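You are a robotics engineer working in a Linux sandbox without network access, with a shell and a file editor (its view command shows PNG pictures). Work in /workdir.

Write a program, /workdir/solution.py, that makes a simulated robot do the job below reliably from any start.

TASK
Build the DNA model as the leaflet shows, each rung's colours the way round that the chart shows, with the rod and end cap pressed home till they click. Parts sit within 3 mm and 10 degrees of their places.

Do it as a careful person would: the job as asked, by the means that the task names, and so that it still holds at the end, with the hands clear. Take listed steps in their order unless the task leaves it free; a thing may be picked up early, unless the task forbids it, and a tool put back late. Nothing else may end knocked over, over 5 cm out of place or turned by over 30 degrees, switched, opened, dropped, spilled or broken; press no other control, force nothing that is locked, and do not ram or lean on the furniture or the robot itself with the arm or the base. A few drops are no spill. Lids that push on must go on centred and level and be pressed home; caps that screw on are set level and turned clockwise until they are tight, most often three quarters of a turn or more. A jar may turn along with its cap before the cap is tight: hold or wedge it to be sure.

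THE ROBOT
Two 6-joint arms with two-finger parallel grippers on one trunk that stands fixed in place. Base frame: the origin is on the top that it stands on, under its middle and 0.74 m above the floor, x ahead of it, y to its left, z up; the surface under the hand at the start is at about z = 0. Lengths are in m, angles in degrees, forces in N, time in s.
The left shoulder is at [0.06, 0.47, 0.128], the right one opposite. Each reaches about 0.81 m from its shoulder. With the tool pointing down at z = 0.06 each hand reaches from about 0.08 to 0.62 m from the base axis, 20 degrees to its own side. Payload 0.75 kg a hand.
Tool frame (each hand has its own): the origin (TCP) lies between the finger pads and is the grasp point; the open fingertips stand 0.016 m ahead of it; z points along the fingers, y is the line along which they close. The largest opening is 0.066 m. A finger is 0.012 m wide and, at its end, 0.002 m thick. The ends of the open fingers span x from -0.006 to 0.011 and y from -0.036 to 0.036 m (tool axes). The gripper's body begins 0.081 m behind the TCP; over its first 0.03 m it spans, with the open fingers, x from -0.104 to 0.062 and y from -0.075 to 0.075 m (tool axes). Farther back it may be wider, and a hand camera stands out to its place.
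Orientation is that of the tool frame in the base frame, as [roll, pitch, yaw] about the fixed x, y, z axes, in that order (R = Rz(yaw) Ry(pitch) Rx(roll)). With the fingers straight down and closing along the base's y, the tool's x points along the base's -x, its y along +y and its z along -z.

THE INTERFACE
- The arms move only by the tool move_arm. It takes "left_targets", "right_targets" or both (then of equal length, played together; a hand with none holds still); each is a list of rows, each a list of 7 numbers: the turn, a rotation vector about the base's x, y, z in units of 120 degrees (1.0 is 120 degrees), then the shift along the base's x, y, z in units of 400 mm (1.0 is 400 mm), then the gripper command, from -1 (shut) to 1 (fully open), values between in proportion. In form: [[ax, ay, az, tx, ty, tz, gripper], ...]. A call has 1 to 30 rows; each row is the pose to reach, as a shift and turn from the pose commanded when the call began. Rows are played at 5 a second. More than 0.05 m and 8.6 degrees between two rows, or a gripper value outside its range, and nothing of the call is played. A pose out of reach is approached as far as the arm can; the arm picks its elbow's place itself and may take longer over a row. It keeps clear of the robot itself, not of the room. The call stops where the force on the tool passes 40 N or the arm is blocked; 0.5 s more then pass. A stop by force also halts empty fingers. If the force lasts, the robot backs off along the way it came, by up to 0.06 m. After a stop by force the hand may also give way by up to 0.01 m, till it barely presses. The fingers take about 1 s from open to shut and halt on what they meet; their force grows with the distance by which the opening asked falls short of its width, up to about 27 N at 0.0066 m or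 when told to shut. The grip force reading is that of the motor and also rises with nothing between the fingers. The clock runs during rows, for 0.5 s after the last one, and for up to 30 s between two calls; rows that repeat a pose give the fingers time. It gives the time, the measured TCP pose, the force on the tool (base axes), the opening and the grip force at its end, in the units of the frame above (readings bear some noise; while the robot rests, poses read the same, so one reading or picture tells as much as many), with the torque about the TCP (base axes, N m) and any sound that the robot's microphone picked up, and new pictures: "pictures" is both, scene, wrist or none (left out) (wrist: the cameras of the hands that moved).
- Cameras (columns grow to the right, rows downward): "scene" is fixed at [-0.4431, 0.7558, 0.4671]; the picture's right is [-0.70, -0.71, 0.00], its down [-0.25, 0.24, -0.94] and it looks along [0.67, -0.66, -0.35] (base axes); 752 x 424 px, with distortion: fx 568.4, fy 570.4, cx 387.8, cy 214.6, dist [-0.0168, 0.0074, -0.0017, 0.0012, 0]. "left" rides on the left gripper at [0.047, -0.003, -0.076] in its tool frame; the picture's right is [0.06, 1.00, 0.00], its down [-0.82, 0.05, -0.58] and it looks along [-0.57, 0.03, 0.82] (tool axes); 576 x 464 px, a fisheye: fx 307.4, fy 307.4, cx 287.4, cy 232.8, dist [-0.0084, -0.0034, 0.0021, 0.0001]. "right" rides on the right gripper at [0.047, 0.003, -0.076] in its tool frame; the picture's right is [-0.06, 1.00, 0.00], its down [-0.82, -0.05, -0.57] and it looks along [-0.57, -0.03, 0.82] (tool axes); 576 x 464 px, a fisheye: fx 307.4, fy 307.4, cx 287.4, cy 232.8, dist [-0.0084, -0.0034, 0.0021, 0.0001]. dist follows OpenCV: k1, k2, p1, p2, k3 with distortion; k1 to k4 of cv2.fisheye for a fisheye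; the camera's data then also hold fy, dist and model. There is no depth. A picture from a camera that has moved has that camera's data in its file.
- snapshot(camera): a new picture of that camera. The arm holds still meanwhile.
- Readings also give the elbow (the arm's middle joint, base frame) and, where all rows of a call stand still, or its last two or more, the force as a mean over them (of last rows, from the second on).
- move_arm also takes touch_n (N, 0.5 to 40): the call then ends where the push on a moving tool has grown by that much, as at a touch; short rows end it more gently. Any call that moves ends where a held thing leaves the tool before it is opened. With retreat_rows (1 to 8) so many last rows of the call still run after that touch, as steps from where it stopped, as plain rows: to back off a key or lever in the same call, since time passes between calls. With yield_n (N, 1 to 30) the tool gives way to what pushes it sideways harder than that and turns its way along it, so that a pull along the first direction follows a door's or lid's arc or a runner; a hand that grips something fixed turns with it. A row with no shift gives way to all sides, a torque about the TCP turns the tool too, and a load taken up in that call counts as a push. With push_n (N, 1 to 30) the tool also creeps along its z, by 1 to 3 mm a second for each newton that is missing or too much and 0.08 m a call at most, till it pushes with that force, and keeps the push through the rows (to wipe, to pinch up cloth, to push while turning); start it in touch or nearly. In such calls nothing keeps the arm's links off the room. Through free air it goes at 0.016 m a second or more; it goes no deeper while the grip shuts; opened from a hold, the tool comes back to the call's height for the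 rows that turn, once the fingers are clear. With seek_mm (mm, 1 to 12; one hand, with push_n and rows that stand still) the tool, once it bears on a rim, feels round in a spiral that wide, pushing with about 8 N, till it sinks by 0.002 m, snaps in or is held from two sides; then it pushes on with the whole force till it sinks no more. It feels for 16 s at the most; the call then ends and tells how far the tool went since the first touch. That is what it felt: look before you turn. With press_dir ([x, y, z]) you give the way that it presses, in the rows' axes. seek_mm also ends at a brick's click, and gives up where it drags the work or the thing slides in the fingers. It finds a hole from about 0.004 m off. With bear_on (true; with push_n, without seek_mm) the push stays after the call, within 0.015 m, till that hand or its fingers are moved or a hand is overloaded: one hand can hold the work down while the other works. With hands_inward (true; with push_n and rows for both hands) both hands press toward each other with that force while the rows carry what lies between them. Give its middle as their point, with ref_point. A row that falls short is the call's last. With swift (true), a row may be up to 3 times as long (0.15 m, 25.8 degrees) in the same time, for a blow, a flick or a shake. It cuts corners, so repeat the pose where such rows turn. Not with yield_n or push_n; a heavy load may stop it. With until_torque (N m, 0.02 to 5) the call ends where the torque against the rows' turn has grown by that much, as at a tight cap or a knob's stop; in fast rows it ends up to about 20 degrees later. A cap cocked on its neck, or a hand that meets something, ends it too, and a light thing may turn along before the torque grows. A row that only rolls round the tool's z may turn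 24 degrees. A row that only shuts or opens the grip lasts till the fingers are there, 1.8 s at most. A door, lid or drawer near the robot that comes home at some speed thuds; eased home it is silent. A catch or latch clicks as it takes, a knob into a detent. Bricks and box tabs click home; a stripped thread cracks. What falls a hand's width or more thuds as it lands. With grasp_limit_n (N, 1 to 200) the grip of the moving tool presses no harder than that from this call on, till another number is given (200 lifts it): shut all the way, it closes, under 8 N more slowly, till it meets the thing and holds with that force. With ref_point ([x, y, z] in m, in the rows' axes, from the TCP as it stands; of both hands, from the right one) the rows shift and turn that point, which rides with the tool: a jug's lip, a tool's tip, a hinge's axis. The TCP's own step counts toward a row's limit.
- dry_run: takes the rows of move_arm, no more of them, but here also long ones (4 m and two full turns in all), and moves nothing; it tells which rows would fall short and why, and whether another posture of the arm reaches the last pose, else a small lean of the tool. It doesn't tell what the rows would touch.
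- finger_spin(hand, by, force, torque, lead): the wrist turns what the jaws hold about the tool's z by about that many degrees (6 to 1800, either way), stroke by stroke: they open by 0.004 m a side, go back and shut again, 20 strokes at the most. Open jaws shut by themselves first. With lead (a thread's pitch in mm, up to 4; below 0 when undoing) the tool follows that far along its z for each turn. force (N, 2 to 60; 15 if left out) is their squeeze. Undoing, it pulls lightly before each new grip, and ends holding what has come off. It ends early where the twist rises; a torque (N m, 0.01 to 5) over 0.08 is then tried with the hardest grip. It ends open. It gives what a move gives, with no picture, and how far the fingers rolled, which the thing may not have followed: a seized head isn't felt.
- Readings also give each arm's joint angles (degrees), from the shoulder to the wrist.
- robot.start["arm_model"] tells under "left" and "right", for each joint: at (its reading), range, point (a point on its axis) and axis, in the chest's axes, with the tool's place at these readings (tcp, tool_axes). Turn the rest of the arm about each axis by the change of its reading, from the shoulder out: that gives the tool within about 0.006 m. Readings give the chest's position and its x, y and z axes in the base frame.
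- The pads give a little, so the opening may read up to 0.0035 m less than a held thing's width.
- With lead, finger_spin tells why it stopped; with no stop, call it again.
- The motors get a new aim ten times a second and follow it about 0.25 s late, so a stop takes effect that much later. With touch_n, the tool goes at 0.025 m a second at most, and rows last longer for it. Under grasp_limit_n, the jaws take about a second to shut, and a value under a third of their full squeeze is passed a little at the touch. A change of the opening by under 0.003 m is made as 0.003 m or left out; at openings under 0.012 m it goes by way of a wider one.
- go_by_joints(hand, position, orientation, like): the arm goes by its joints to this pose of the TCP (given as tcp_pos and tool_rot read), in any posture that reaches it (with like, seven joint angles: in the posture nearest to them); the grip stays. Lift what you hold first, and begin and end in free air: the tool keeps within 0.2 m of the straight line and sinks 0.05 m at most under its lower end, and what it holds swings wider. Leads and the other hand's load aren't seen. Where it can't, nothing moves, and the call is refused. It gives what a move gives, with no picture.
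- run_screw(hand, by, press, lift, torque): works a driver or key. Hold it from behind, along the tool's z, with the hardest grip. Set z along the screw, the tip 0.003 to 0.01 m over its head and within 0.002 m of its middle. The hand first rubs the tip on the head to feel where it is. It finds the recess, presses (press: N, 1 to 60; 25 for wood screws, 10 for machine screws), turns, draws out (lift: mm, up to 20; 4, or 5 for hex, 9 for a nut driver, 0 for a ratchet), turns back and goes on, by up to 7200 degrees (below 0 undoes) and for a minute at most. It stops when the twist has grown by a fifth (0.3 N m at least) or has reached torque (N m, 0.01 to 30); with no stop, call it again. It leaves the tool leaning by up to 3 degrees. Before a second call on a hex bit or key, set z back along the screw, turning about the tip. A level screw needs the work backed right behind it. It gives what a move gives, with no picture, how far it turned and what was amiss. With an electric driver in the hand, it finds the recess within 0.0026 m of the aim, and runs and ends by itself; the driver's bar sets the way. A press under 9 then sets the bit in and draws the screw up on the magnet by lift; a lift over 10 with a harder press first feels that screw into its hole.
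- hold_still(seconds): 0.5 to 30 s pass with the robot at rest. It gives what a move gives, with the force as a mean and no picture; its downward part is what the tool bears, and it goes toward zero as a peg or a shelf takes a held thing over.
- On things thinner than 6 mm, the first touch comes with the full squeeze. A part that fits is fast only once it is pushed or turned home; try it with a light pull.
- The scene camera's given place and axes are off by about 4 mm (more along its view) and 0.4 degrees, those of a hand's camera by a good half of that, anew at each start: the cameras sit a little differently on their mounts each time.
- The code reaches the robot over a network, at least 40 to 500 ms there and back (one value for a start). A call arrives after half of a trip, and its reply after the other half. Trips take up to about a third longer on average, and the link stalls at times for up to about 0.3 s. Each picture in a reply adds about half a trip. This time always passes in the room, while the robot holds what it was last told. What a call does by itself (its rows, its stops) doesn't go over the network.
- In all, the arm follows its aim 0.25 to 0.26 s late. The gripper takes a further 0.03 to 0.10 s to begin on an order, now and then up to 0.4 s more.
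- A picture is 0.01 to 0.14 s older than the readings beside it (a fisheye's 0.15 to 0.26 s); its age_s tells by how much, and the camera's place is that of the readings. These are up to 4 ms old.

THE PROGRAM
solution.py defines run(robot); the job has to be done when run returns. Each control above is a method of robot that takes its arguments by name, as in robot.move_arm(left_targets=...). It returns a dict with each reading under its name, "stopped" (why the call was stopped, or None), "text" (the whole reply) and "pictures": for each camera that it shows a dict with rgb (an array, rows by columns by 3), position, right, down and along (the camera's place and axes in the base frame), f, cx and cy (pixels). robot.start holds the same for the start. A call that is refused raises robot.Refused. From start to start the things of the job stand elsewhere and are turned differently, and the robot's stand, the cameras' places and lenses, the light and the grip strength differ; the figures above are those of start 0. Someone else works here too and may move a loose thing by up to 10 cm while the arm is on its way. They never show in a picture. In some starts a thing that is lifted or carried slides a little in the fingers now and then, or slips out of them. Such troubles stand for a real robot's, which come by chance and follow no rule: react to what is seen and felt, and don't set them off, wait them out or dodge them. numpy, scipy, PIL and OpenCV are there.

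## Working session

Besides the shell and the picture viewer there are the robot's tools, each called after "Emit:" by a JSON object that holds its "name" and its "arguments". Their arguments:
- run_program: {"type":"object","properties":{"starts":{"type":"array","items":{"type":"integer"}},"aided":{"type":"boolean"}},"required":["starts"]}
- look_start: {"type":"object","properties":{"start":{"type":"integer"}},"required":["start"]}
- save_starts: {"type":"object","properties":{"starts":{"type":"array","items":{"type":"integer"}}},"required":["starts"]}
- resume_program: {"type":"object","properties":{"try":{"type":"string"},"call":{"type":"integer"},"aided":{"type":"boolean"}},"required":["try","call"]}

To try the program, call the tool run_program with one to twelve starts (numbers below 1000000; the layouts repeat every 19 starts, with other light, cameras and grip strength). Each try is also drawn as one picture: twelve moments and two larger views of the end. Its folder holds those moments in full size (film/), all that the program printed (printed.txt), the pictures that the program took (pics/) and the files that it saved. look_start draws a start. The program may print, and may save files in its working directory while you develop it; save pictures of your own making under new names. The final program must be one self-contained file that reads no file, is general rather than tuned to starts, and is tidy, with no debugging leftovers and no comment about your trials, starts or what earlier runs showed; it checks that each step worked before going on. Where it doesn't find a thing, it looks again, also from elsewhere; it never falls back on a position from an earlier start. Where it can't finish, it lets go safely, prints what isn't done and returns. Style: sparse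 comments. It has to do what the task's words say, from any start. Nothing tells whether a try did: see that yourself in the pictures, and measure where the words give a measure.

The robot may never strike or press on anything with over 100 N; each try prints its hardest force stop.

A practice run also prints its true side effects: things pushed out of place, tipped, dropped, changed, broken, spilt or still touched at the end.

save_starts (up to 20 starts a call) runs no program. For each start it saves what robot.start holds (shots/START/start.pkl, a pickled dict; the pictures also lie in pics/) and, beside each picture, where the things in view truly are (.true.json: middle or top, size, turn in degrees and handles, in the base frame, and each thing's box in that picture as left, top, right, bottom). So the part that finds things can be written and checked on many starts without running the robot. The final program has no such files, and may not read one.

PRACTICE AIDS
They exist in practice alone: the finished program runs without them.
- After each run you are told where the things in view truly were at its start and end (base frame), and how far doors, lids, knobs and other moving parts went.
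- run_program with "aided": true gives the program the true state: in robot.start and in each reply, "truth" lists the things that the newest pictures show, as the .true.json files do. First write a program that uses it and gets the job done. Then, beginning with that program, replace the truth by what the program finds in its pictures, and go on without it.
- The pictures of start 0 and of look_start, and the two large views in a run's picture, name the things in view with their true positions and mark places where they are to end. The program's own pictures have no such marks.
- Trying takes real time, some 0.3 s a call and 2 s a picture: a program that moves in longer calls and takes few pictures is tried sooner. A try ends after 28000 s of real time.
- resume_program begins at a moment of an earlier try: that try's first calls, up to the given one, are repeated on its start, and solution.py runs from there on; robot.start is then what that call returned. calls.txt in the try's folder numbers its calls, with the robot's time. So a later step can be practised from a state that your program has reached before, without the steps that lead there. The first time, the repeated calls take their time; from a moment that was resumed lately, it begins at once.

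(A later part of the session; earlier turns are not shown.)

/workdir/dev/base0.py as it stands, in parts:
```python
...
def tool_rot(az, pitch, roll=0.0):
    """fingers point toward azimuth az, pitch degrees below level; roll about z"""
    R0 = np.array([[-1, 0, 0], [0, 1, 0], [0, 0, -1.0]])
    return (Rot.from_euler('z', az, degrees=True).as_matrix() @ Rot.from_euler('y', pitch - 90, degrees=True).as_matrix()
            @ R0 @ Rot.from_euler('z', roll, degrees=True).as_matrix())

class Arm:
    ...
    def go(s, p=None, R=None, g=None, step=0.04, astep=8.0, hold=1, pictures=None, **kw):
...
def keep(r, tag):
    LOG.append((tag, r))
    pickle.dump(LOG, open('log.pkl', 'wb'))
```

View /tmp/a.png

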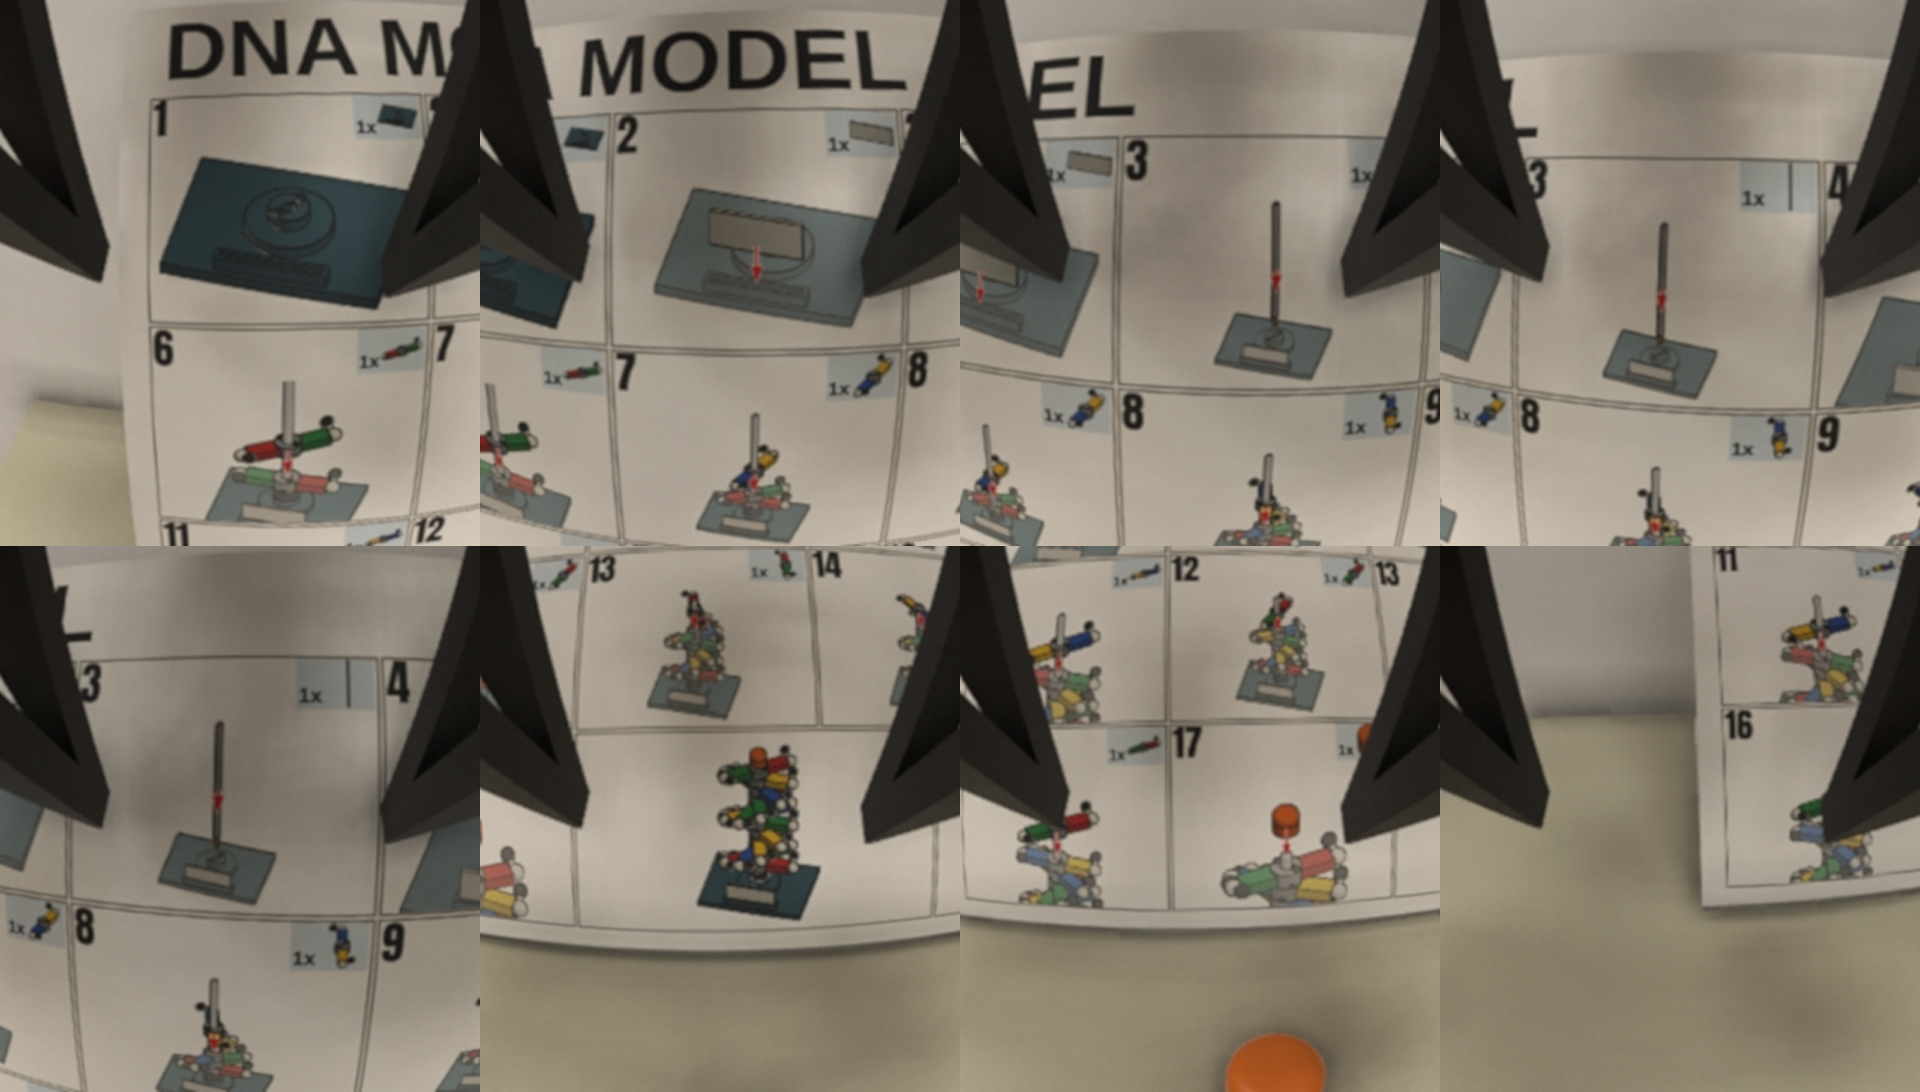

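View /tmp/b.png

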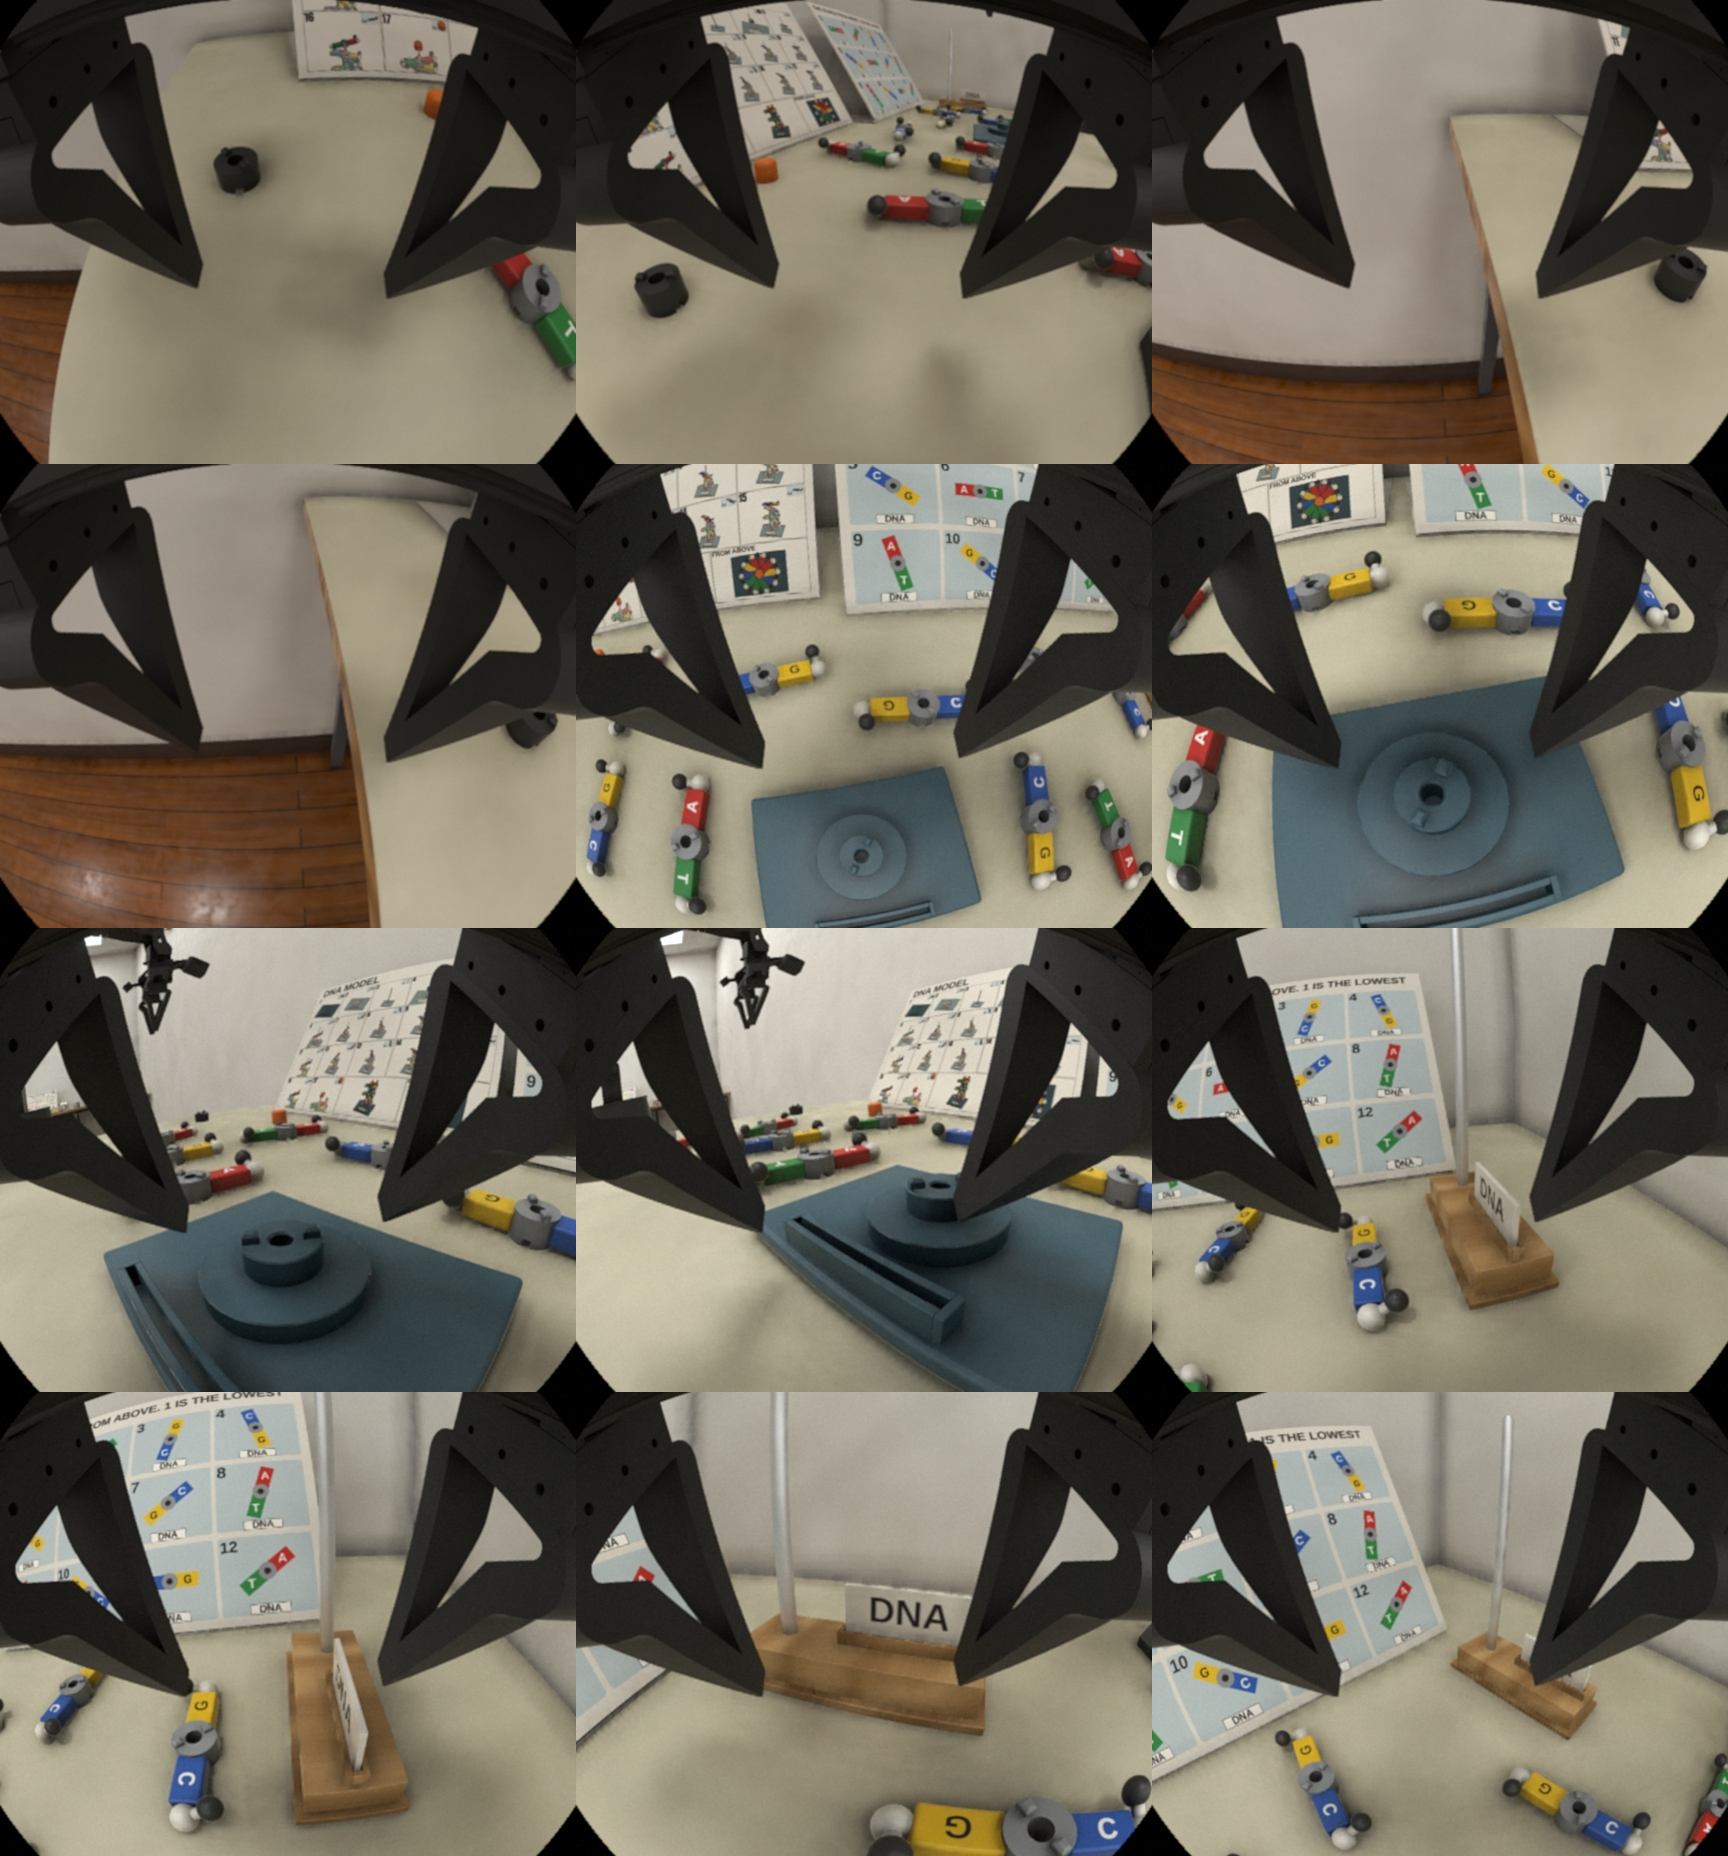

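```bash
cd /workdir; python3 -c "
import pickle,cv2,numpy as np
L=pickle.load(open('runs/003_start1/log.pkl','rb'))
for t,r in L[1:]:
    s=list(r['pictures'])[0]
    print(t,r[s+'_tcp_pos'],r[s+'_tool_rot'],r[s+'_joint angles'],r[s+'_wrist_force'],r['stopped'])
print(L[3][1].keys())
ims=[list(r['pictures'].values())[0]['rgb'][::-1,::-1,::-1] for t,r in L[1:]]
up=lambda i,s:cv2.resize(i,None,fx=s,fy=s,interpolation=cv2.INTER_CUBIC)
a=[up(ims[13][230:430,180:380],3),up(ims[14][240:440,180:380],3),up(ims[15][230:430,200:400],3),up(ims[19-1][264:464,290:490],3),up(ims[9][190:390,0:200],3),up(ims[17][264:464,100:300],3)]
cv2.imwrite('/tmp/a.png',np.vstack([np.hstack(a[i:i+3]) for i in (0,3)]))
"; cat runs/003_start1/calls.txt | tr '\n' ';'
```

```text
leaf [0.626, 0.4225, 0.2157] [-178.9, 26.9, -175.1] [6.2, 24.5, 0.0, 62.1, -4.3, 66.8, 11.5] [-7.0, -0.1, -2.6] None
leaf [0.6339, 0.3406, 0.2168] [-179.2, 26.9, -175.5] [15.4, 30.7, 0.0, 51.9, -8.5, 72.0, 20.5] [-7.6, 1.8, -3.0] None
leaf [0.645, 0.2708, 0.2204] [-179.1, 27.7, -175.5] [22.5, 42.1, 0.0, 31.1, -11.5, 81.6, 25.9] [-0.4, 0.2, 0.8] None
leaf [0.646, 0.2465, 0.2176] [-179.1, 27.6, -175.2] [24.8, 51.2, 0.0, 14.0, -12.4, 89.9, 26.6] [-2.5, 1.1, -0.8] None
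leaf [0.6449, 0.2457, 0.2169] [-179.2, 27.4, -174.9] [25.0, 51.6, 0.0, 13.4, -12.6, 90.5, 26.9] [-3.4, 0.3, 1.7] None
leaf [0.5289, 0.2496, 0.0723] [179.9, 26.9, -175.5] [31.0, 23.0, 0.0, 92.8, -22.3, 44.0, 48.9] [5.6, -2.5, -0.1] None
leaf [0.5135, 0.3642, 0.0761] [-179.5, 27.0, -175.2] [17.1, 12.4, 0.0, 108.5, -16.4, 34.7, 33.2] [4.6, -1.0, -0.9] None
leaf [0.504, 0.465, 0.0762] [-178.9, 27.0, -175.1] [1.4, 8.1, 0.0, 114.7, -3.5, 30.3, 8.6] [4.5, 0.1, -1.5] None
rung [0.307, 0.4657, 0.0539] [-178.6, -0.2, 180.0] [-0.1, -9.8, 0.0, 136.7, 1.7, 53.3, -1.2] [3.3, -0.6, -0.2] None
rung [0.3057, 0.4679, 0.0586] [-178.7, 30.5, 119.9] [-23.9, -11.9, 0.0, 144.4, 39.5, 52.7, -110.3] [1.2, -0.5, 2.2] None
spacer [0.3975, 0.6252, 0.0471] [-178.0, 19.8, -179.5] [-30.9, 4.1, 0.0, 124.7, 19.7, 36.7, -45.2] [-3.5, -1.4, 1.2] None
spacer [0.3964, 0.6246, 0.049] [-178.4, -0.2, -179.7] [-25.4, 11.9, 0.0, 110.5, 1.6, 58.6, -26.0] [-3.8, -1.6, 0.1] None
foot [0.3, -0.0029, 0.1509] [-179.7, 0.0, -179.7] [62.9, 36.6, 0.0, 50.2, -0.1, 93.5, 62.5] [-2.9, -8.2, -2.4] None
foot [0.2827, -0.0024, 0.0598] [179.8, 0.2, -179.8] [64.6, 36.5, 0.0, 67.9, -0.1, 75.4, 64.4] [1.8, 2.7, 1.5] None
foot [0.2631, -0.0015, 0.0533] [179.2, 38.7, -120.1] [68.3, 18.3, 0.0, 109.9, -18.2, 14.1, 24.2] [1.4, 4.9, -1.8] None
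foot [0.2221, -0.002, 0.0457] [179.6, 39.0, -119.7] [74.3, 17.1, 0.0, 113.7, -38.1, 13.7, 48.2] [1.8, 4.6, -1.9] None
holder [0.2979, -0.3406, 0.1056] [-179.2, 36.1, 171.6] [50.7, -22.7, 0.0, 145.1, -44.2, 47.3, 87.3] [-0.9, -2.8, -2.9] None
holder [0.3442, -0.3683, 0.1055] [-179.9, 25.9, -178.0] [26.7, -19.1, 0.0, 138.1, -17.2, 38.5, 36.0] [-3.8, -0.5, -0.7] None
holder [0.3848, -0.3266, 0.0666] [-178.8, 32.3, 113.3] [40.3, 13.6, 0.0, 110.9, -32.3, 70.4, 122.4] [-3.8, -2.8, -0.5] None
holder [0.3524, -0.2281, 0.1569] [-177.8, 27.1, 142.4] [53.4, 5.9, 0.0, 100.7, -27.6, 77.9, 98.5] [0.0, -0.5, -2.6] None
dict_keys(['stopped', 'text', 'time', 'left_tcp_pos', 'left_tool_rot', 'left_wrist_force', 'left_moment', 'left_grip_width', 'left_gripper_force', 'left_joint angles', 'left_elbow', 'right_tcp_pos', 'right_tool_rot', 'right_wrist_force', 'right_moment', 'right_grip_width', 'right_gripper_force', 'right_joint angles', 'right_elbow', "left joints allow a turn about the tool's z of", 'chest position', 'chest axes', 'truth', 'pictures', 'taken'])
1 2.6 s move_arm;2 4.5 s move_arm;3 4.6 s snapshot;4 6.1 s move_arm;5 6.3 s snapshot;6 7.8 s move_arm;7 8.0 s snapshot;8 9.0 s move_arm;9 9.2 s snapshot;10 10.1 s move_arm;11 10.2 s snapshot;12 12.4 s move_arm;13 12.6 s snapshot;14 14.3 s move_arm;15 14.4 s snapshot;16 16.0 s move_arm;17 16.1 s snapshot;18 17.8 s move_arm;19 19.3 s move_arm;20 19.4 s snapshot;21 22.2 s move_arm;22 22.3 s snapshot;23 24.8 s move_arm;24 25.9 s move_arm;25 26.0 s snapshot;26 27.5 s move_arm;27 27.7 s snapshot;28 29.6 s move_arm;29 31.5 s move_arm;30 31.6 s snapshot;31 33.2 s move_arm;32 33.3 s snapshot;33 36.0 s move_arm;34 36.2 s snapshot;35 37.5 s move_arm;36 37.7 s snapshot;37 40.2 s move_arm;38 42.1 s move_arm;39 42.2 s snapshot;40 43.6 s move_arm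;41 43.7 s snapshot;42 45.4 s move_arm;43 47.5 s move_arm;44 47.6 s snapshot;45 49.4 s move_arm;46 49.6 s snapshot;
```

View /tmp/a.png

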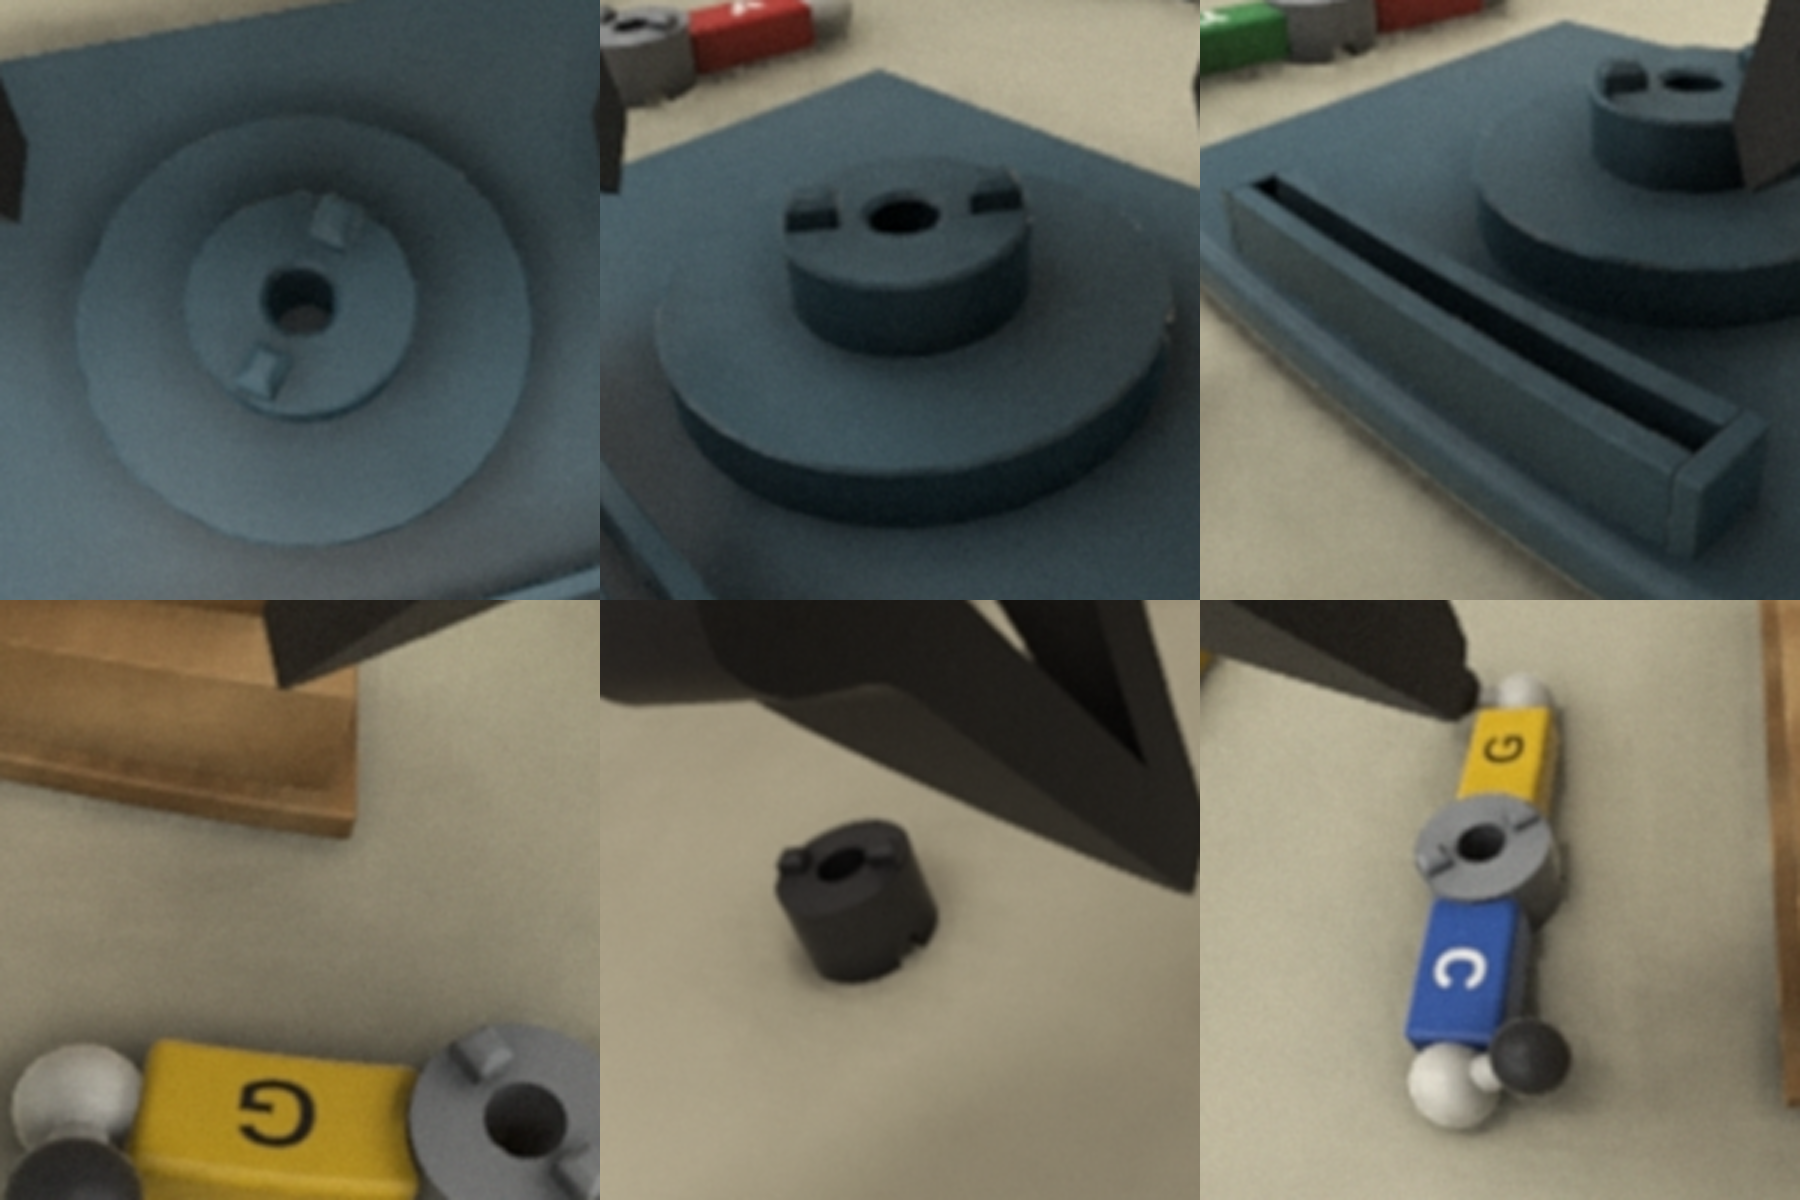

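```bash
cd /workdir; cat > dev/kin.py <<'EOF'
import numpy as np
from scipy.spatial.transform import Rotation as Rot
RAD = np.pi / 180
def rx(a): c, s = np.cos(a), np.sin(a); return np.array([[1, 0, 0], [0, c, -s], [0, s, c]])
def ry(a): c, s = np.cos(a), np.sin(a); return np.array([[c, 0, s], [0, 1, 0], [-s, 0, c]])
def rz(a): c, s = np.cos(a), np.sin(a); return np.array([[c, -s, 0], [s, c, 0], [0, 0, 1]])
def pose(R=np.eye(3), p=(0, 0, 0)):
    T = np.eye(4); T[:3, :3] = R; T[:3, 3] = p
    return T
def inv(T): return pose(T[:3, :3].T, -T[:3, :3].T @ T[:3, 3])
def wrap(a): return (a + np.pi) % (2 * np.pi) - np.pi
UPPER = np.array([0.05955, 0, 0.3]); FORE = 0.3; HAND = 0.1997
def shoulder(side): return np.array([0.06, 0.47 if side == 'left' else -0.47, 0.128])
def chain(side, q):
    p0 = shoulder(side)
    R1 = rz(q[0]); R2 = R1 @ ry(q[1]); p1 = p0 + R2 @ UPPER
    R3 = R2 @ ry(q[2]); p2 = p1 + R3[:, 2] * FORE
    R4 = R3 @ rz(q[3]); R5 = R4 @ ry(q[4]); R6 = R5 @ rz(q[5])
    return [p0, p0, p1, p2, p2, p2], [R1[:, 2], R2[:, 1], R3[:, 1], R4[:, 2], R5[:, 1], R6[:, 2]], pose(R6, p2 + R6[:, 2] * HAND)
def fk(side, q): return chain(side, q)[2]
def ik(side, T, near=None):
    w = T[:3, 3] - T[:3, 2] * HAND - shoulder(side)
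    q0 = np.arctan2(w[1], w[0]); r = np.hypot(w[0], w[1]); d2 = r * r + w[2] ** 2
    L = np.linalg.norm(UPPER); off = np.arctan2(UPPER[0], UPPER[2])
    c = (d2 - L * L - FORE * FORE) / (2 * L * FORE)
    if c > 1: return None
    e = np.arccos(c)
    q1 = np.arctan2(r, w[2]) - np.arctan2(FORE * np.sin(e), L + FORE * np.cos(e)) - off
    q2 = e + off
    M = (rz(q0) @ ry(q1 + q2)).T @ T[:3, :3]
    q = np.array([q0, q1, q2, np.arctan2(M[1, 2], M[0, 2]), np.arccos(np.clip(M[2, 2], -1, 1)), np.arctan2(M[2, 1], -M[2, 0])])
    if near is not None:
        f = np.array([q0, q1, q2, wrap(q[3] + np.pi), -q[4], wrap(q[5] + np.pi)])
        if np.abs(f - near).sum() < np.abs(q - near).sum(): return f
    return q
def joints(side, r):
    q = np.array(r[side + '_joint angles'])[[0, 1, 3, 4, 5, 6]] * RAD
    return q * ([-1, 1, 1, -1, 1, -1] if side == 'left' else 1)
def tcp(side, r): return pose(Rot.from_euler('xyz', r[side + '_tool_rot'], degrees=True).as_matrix(), r[side + '_tcp_pos'])
EOF
python3 -c "
import sys; sys.path.insert(0,'dev')
from kin import *
import pickle
np.set_printoptions(precision=2,suppress=True,linewidth=200)
L=pickle.load(open('runs/003_start1/log.pkl','rb'))
for t,r in L[1:]:
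    s=list(r['pictures'])[0]
    q=joints(s,r); T=tcp(s,r); F=fk(s,q)
    c=r['pictures'][s]
    C=pose(np.array([c['right'],c['down'],c['along']]).T,c['position'])
    M=inv(T)@C
    qi=ik(s,T,q)
    print(s,(F-T)[:3,3]*1000,Rot.from_matrix(F[:3,:3].T@T[:3,:3]).as_rotvec(degrees=True),None if qi is None else (qi-q)/RAD, M[:3,3]*1000,Rot.from_matrix(M[:3,:3]).as_rotvec(degrees=True))
for i in range(19):
  r=pickle.load(open(f'shots/{i}/start.pkl','rb'))
  o=[]
  for s in ('left','right'):
    T=tcp(s,r);c=r['pictures'][s]
    C=pose(np.array([c['right'],c['down'],c['along']]).T,c['position'])
    M=inv(T)@C
    o+=[M[:3,3]*1000,Rot.from_matrix(M[:3,:3]).as_rotvec(degrees=True)]
  print(i,*o,c['cx'],c['dist'],np.array(r['arm_model']['right']['point'][1]))
"
```

```text
left [-0.38 -0.1   0.34] [ 0.04  0.01 -0.11] [ 0.03  0.08 -0.07 -0.06 -0.01 -0.05] [ 46.61  -2.97 -76.08] [-28.01 -26.45  83.61]
left [-0.27  0.51 -0.94] [ 0.03 -0.16 -0.02] [-0.05 -0.01 -0.12  0.04 -0.03 -0.07] [ 46.77  -3.   -75.95] [-27.94 -26.44  83.65]
left [-0.46 -0.29  0.08] [ 0.04 -0.06 -0.02] [ 0.05  0.01  0.03 -0.03 -0.12  0.02] [ 46.96  -3.06 -76.34] [-28.   -26.39  83.62]
left [-0.13  0.03  0.9 ] [-0.04  0.03 -0.04] [-0.01 -0.36  0.9   0.03 -0.48 -0.16] [ 47.57  -2.97 -74.14] [-27.82 -26.02  83.79]
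left [-0.25 -0.26  0.2 ] [-0.01 -0.05 -0.15] [ 0.02 -0.46  0.98  0.02 -0.55 -0.24] [ 48.04  -3.16 -72.62] [-27.76 -25.9   83.96]
left [ 0.17 -0.03 -0.06] [-0.05  0.01 -0.  ] [-0.02 -0.01  0.01  0.04  0.06 -0.05] [ 46.72  -3.01 -76.07] [-27.96 -26.48  83.6 ]
left [ 0.26 -0.21  0.16] [-0.04  0.02 -0.08] [ 0.   -0.02  0.06  0.05  0.   -0.12] [ 46.72  -3.2  -75.86] [-27.95 -26.47  83.62]
left [-0.13  0.3  -0.03] [ 0.01 -0.02 -0.04] [-0.05  0.01 -0.02  0.04 -0.01 -0.11] [ 46.95  -2.74 -76.07] [-27.94 -26.45  83.67]
left [-0.12 -0.02  0.09] [ 0.04  0.01 -0.08] [ 0.03  0.04 -0.02 -0.05 -0.   -0.02] [ 47.07  -2.97 -76.49] [-28.03 -26.43  83.64]
left [0.03 0.47 0.42] [ 0.1  -0.06 -0.01] [-0.06  0.11  0.03 -0.11 -0.02  0.08] [ 46.85  -2.81 -76.41] [-28.02 -26.47  83.61]
left [-0.19 -0.21 -0.  ] [-0.06 -0.1  -0.07] [ 0.01 -0.01  0.04 -0.07 -0.14  0.  ] [ 46.93  -3.05 -76.25] [-27.93 -26.44  83.6 ]
left [-0.14 -0.2  -0.09] [-0.06 -0.12 -0.06] [ 0.02 -0.05  0.05 -0.   -0.13 -0.04] [ 46.87  -2.88 -76.19] [-27.9  -26.42  83.64]
right [-0.46  0.25 -0.51] [-0.01 -0.05  0.09] [-0.04 -0.03 -0.04 -0.04  0.04  0.05] [ 46.78   3.25 -75.52] [-26.77 -28.55  90.25]
right [-0.38 -0.19 -0.37] [-0.06 -0.03  0.02] [-0.03  0.   -0.08  0.    0.01 -0.01] [ 46.93   3.23 -75.15] [-26.78 -28.58  90.22]
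right [-0.37 -0.15 -0.79] [ 0.07 -0.12  0.06] [-0.   -0.06 -0.02 -0.35  0.    0.39] [ 46.7    2.53 -75.05] [-26.86 -28.42  90.26]
right [-0.12  0.42  0.55] [-0.02  0.11  0.04] [-0.06  0.02  0.04  0.34 -0.02 -0.33] [ 46.53   2.9  -75.1 ] [-26.8  -28.55  90.26]
right [-0.1  -0.41 -0.01] [-0.   -0.03 -0.03] [ 0.07  0.08 -0.05 -0.06  0.02  0.09] [ 46.77   3.48 -75.5 ] [-26.86 -28.51  90.17]
right [-0.02  0.08  0.39] [0.  0.  0.1] [-0.02  0.04  0.05 -0.02 -0.09  0.12] [ 46.74   3.49 -75.5 ] [-26.75 -28.5   90.27]
right [0.14 0.36 0.07] [ 0.07 -0.12  0.06] [ 0.01  0.03  0.02 -0.08  0.08  0.12] [ 47.01   3.49 -75.48] [-26.68 -28.66  90.22]
right [-0.21 -0.2  -0.11] [-0.02 -0.09  0.01] [ 0.04  0.04 -0.05 -0.09  0.01  0.06] [ 46.97   3.29 -75.67] [-26.76 -28.55  90.15]
0 [ 46.93  -2.78 -75.89] [-28.15 -26.48  83.63] [ 47.42   3.03 -75.38] [-26.91 -28.52  90.2 ] 287.4 [-0.01 -0.    0.    0.  ] [ 0.06 -0.47  0.  ]
1 [ 46.97  -3.06 -76.29] [-27.94 -26.38  83.64] [ 46.76   3.43 -75.58] [-26.75 -28.46  90.26] 287.4 [-0.01 -0.    0.    0.  ] [ 0.06 -0.47  0.  ]
2 [ 46.88  -3.21 -76.18] [-27.99 -26.49  83.69] [ 47.13   3.36 -75.41] [-26.74 -28.62  90.18] 287.4 [-0.01 -0.    0.    0.  ] [ 0.06 -0.47  0.  ]
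3 [ 46.84  -2.89 -76.42] [-28.05 -26.42  83.6 ] [ 47.11   3.41 -75.59] [-26.78 -28.52  90.18] 287.4 [-0.01 -0.    0.    0.  ] [ 0.06 -0.47  0.  ]
4 [ 47.12  -2.83 -76.49] [-28.   -26.48  83.69] [ 46.23   3.25 -75.42] [-26.76 -28.62  90.21] 287.4 [-0.01 -0.    0.    0.  ] [ 0.06 -0.47  0.  ]
5 [ 47.15  -2.71 -76.31] [-28.11 -26.39  83.6 ] [ 46.51   2.15 -75.68] [-26.87 -28.51  90.21] 287.4 [-0.01 -0.    0.    0.  ] [ 0.06 -0.47  0.  ]
6 [ 47.18  -2.53 -76.5 ] [-28.1  -26.46  83.74] [ 47.82   2.88 -75.69] [-26.85 -28.52  90.28] 287.4 [-0.01 -0.    0.    0.  ] [ 0.06 -0.47  0.  ]
7 [ 47.04  -2.82 -75.81] [-27.99 -26.51  83.59] [ 46.73   3.42 -75.43] [-26.83 -28.59  90.1 ] 287.4 [-0.01 -0.    0.    0.  ] [ 0.06 -0.47  0.  ]
8 [ 46.98  -2.43 -76.18] [-28.04 -26.5   83.54] [ 47.55   2.44 -75.58] [-26.89 -28.58  90.18] 287.4 [-0.01 -0.    0.    0.  ] [ 0.06 -0.47  0.  ]
9 [ 47.24  -2.92 -75.91] [-28.17 -26.53  83.73] [ 46.74   2.15 -75.7 ] [-26.91 -28.61  90.25] 287.4 [-0.01 -0.    0.    0.  ] [ 0.06 -0.47  0.  ]
10 [ 47.    -2.87 -76.09] [-28.1  -26.43  83.59] [ 47.71   2.52 -75.38] [-26.91 -28.5   90.09] 287.4 [-0.01 -0.    0.    0.  ] [ 0.06 -0.47  0.  ]
11 [ 46.78  -2.85 -76.09] [-28.08 -26.48  83.58] [ 47.01   3.54 -75.34] [-27.01 -28.56  90.11] 287.4 [-0.01 -0.    0.    0.  ] [ 0.06 -0.47  0.  ]
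12 [ 46.84  -2.49 -76.01] [-27.92 -26.44  83.64] [ 47.44   2.96 -75.6 ] [-26.79 -28.57  90.17] 287.4 [-0.01 -0.    0.    0.  ] [ 0.06 -0.47  0.  ]
13 [ 46.97  -2.74 -76.28] [-28.   -26.48  83.62] [ 46.74   2.36 -75.4 ] [-26.85 -28.54  90.2 ] 287.4 [-0.01 -0.    0.    0.  ] [ 0.06 -0.47  0.  ]
14 [ 46.81  -2.69 -76.49] [-28.13 -26.55  83.59] [ 47.97   2.53 -75.21] [-26.96 -28.57  90.22] 287.4 [-0.01 -0.    0.    0.  ] [ 0.06 -0.47  0.  ]
15 [ 46.98  -2.81 -76.33] [-28.14 -26.5   83.65] [ 46.74   3.57 -75.62] [-26.85 -28.63  90.24] 287.4 [-0.01 -0.    0.    0.  ] [ 0.06 -0.47  0.  ]
16 [ 47.15  -3.04 -76.21] [-28.11 -26.45  83.58] [ 46.9    3.37 -75.59] [-26.87 -28.51  90.12] 287.4 [-0.01 -0.    0.    0.  ] [ 0.06 -0.47  0.  ]
17 [ 47.29  -2.39 -76.23] [-28.07 -26.54  83.63] [ 47.68   2.77 -75.74] [-26.81 -28.57  90.21] 287.4 [-0.01 -0.    0.    0.  ] [ 0.06 -0.47  0.  ]
18 [ 47.07  -2.56 -76.07] [-28.06 -26.35  83.76] [ 47.84   2.98 -75.5 ] [-26.91 -28.48  90.3 ] 287.4 [-0.01 -0.    0.    0.  ] [ 0.06 -0.47  0.  ]
```

```bash
cd /workdir; cat dev/base0.py dev/kin.py > solution.py; cat >> solution.py <<'EOF'

def run(robot):
    keep(robot.start, 'start')
    A = Arm(robot, 'right')
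    data = []
    def mv(T, tag, hold=1, **kw):
        r = A.go(T[:3, 3], T[:3, :3], hold=hold, **kw)
        data.append((tag, T.copy(), {k: v for k, v in r.items() if k not in ('truth', 'pictures')}))
    rng = np.random.default_rng(0)
    for P, az, pit in (([0.25, -0.02, 0.25], 60, 55), ([0.25, -0.2, 0.08], 60, 55)):
        T0 = pose(tool_rot(az, pit), P)
        mv(T0, 'home')
        q0 = ik('right', T0)
        for j in range(6):
            st = (0.15 if j < 3 else 0.4) * RAD
            for k in [1, 2, 3, 4, 5, 6, 5, 4, 3, 2, 1, 0, -1, -2, -3, -4, -2, 0]:
                q = q0.copy(); q[j] += k * st
                mv(fk('right', q), f'j{j}')
        for i in range(25):
            q = q0 + rng.uniform(-1, 1, 6) * RAD * [3, 3, 3, 6, 6, 6]
            mv(fk('right', q), 'rand')
            if i < 5:
                mv(fk('right', q), 'again', hold=3)
    pickle.dump(data, open('data.pkl', 'wb'))
EOF
```

```text
(no output)
```

Emit:
{"name": "run_program", "arguments": {"starts": [1]}}

```text
start 1: the program ran to its end; ended at 308 s after 278 calls; force stops 0; side effects: none; picture: runs/004_start1/film.png
truly, at the start (base frame, m): model foot middle [0.267, -0.002, 0.017], turned -83.0 degrees; black spacer middle [0.403, 0.501, 0.01], turned -86.0 degrees; red and green rung middle [0.24, -0.223, 0.012], turned -169.0 degrees; red and green rung middle [0.138, 0.358, 0.012], turned 5.0 degrees; yellow and blue rung middle [0.281, 0.235, 0.012], turned -6.0 degrees; yellow and blue rung middle [0.424, 0.078, 0.012], turned -80.0 degrees; yellow and blue rung middle [0.383, -0.313, 0.012], turned 1.0 degrees; red and green rung middle [0.273, 0.13, 0.012], turned -4.0 degrees; yellow and blue rung middle [0.385, -0.06, 0.012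], turned 89.0 degrees; red and green rung middle [0.297, 0.343, 0.012], turned 21.0 degrees; red and green rung middle [0.423, 0.234, 0.012], turned -18.0 degrees; yellow and blue rung middle [0.276, -0.141, 0.012], turned 171.0 degrees; yellow and blue rung middle [0.433, -0.191, 0.012], turned -10.0 degrees; red and green rung middle [0.177, -0.377, 0.012], turned 81.0 degrees; name plate middle [0.378, -0.4, 0.043], turned -1.0 degrees; centre rod middle [0.451, -0.401, 0.13], turned -91.0 degrees
truly, at the end (base frame, m): model foot middle [0.267, -0.002, 0.017], turned -83.0 degrees; black spacer middle [0.403, 0.501, 0.01], turned -86.0 degrees; red and green rung middle [0.24, -0.223, 0.012], turned -169.0 degrees; red and green rung middle [0.138, 0.358, 0.012], turned 5.0 degrees; yellow and blue rung middle [0.281, 0.235, 0.012], turned -6.0 degrees; yellow and blue rung middle [0.424, 0.078, 0.012], turned -80.0 degrees; yellow and blue rung middle [0.383, -0.313, 0.012], turned 1.0 degrees; red and green rung middle [0.273, 0.13, 0.012], turned -4.0 degrees; yellow and blue rung middle [0.385, -0.06, 0.012], turned 89.0 degrees; red and green rung middle [0.297, 0.343, 0.012], turned 21.0 degrees; red and green rung middle [0.423, 0.234, 0.012], turned -18.0 degrees; yellow and blue rung middle [0.276, -0.141, 0.012], turned 171.0 degrees; yellow and blue rung middle [0.433, -0.191, 0.012], turned -10.0 degrees; red and green rung middle [0.177, -0.377, 0.012], turned 81.0 degrees; name plate middle [0.378, -0.4, 0.043], turned -1.0 degrees; centre rod middle [0.451, -0.401, 0.13], turned -91.0 degrees
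```

```bash
cd /workdir; ls runs
```

```text
002_start1
003_start1
004_start1
```

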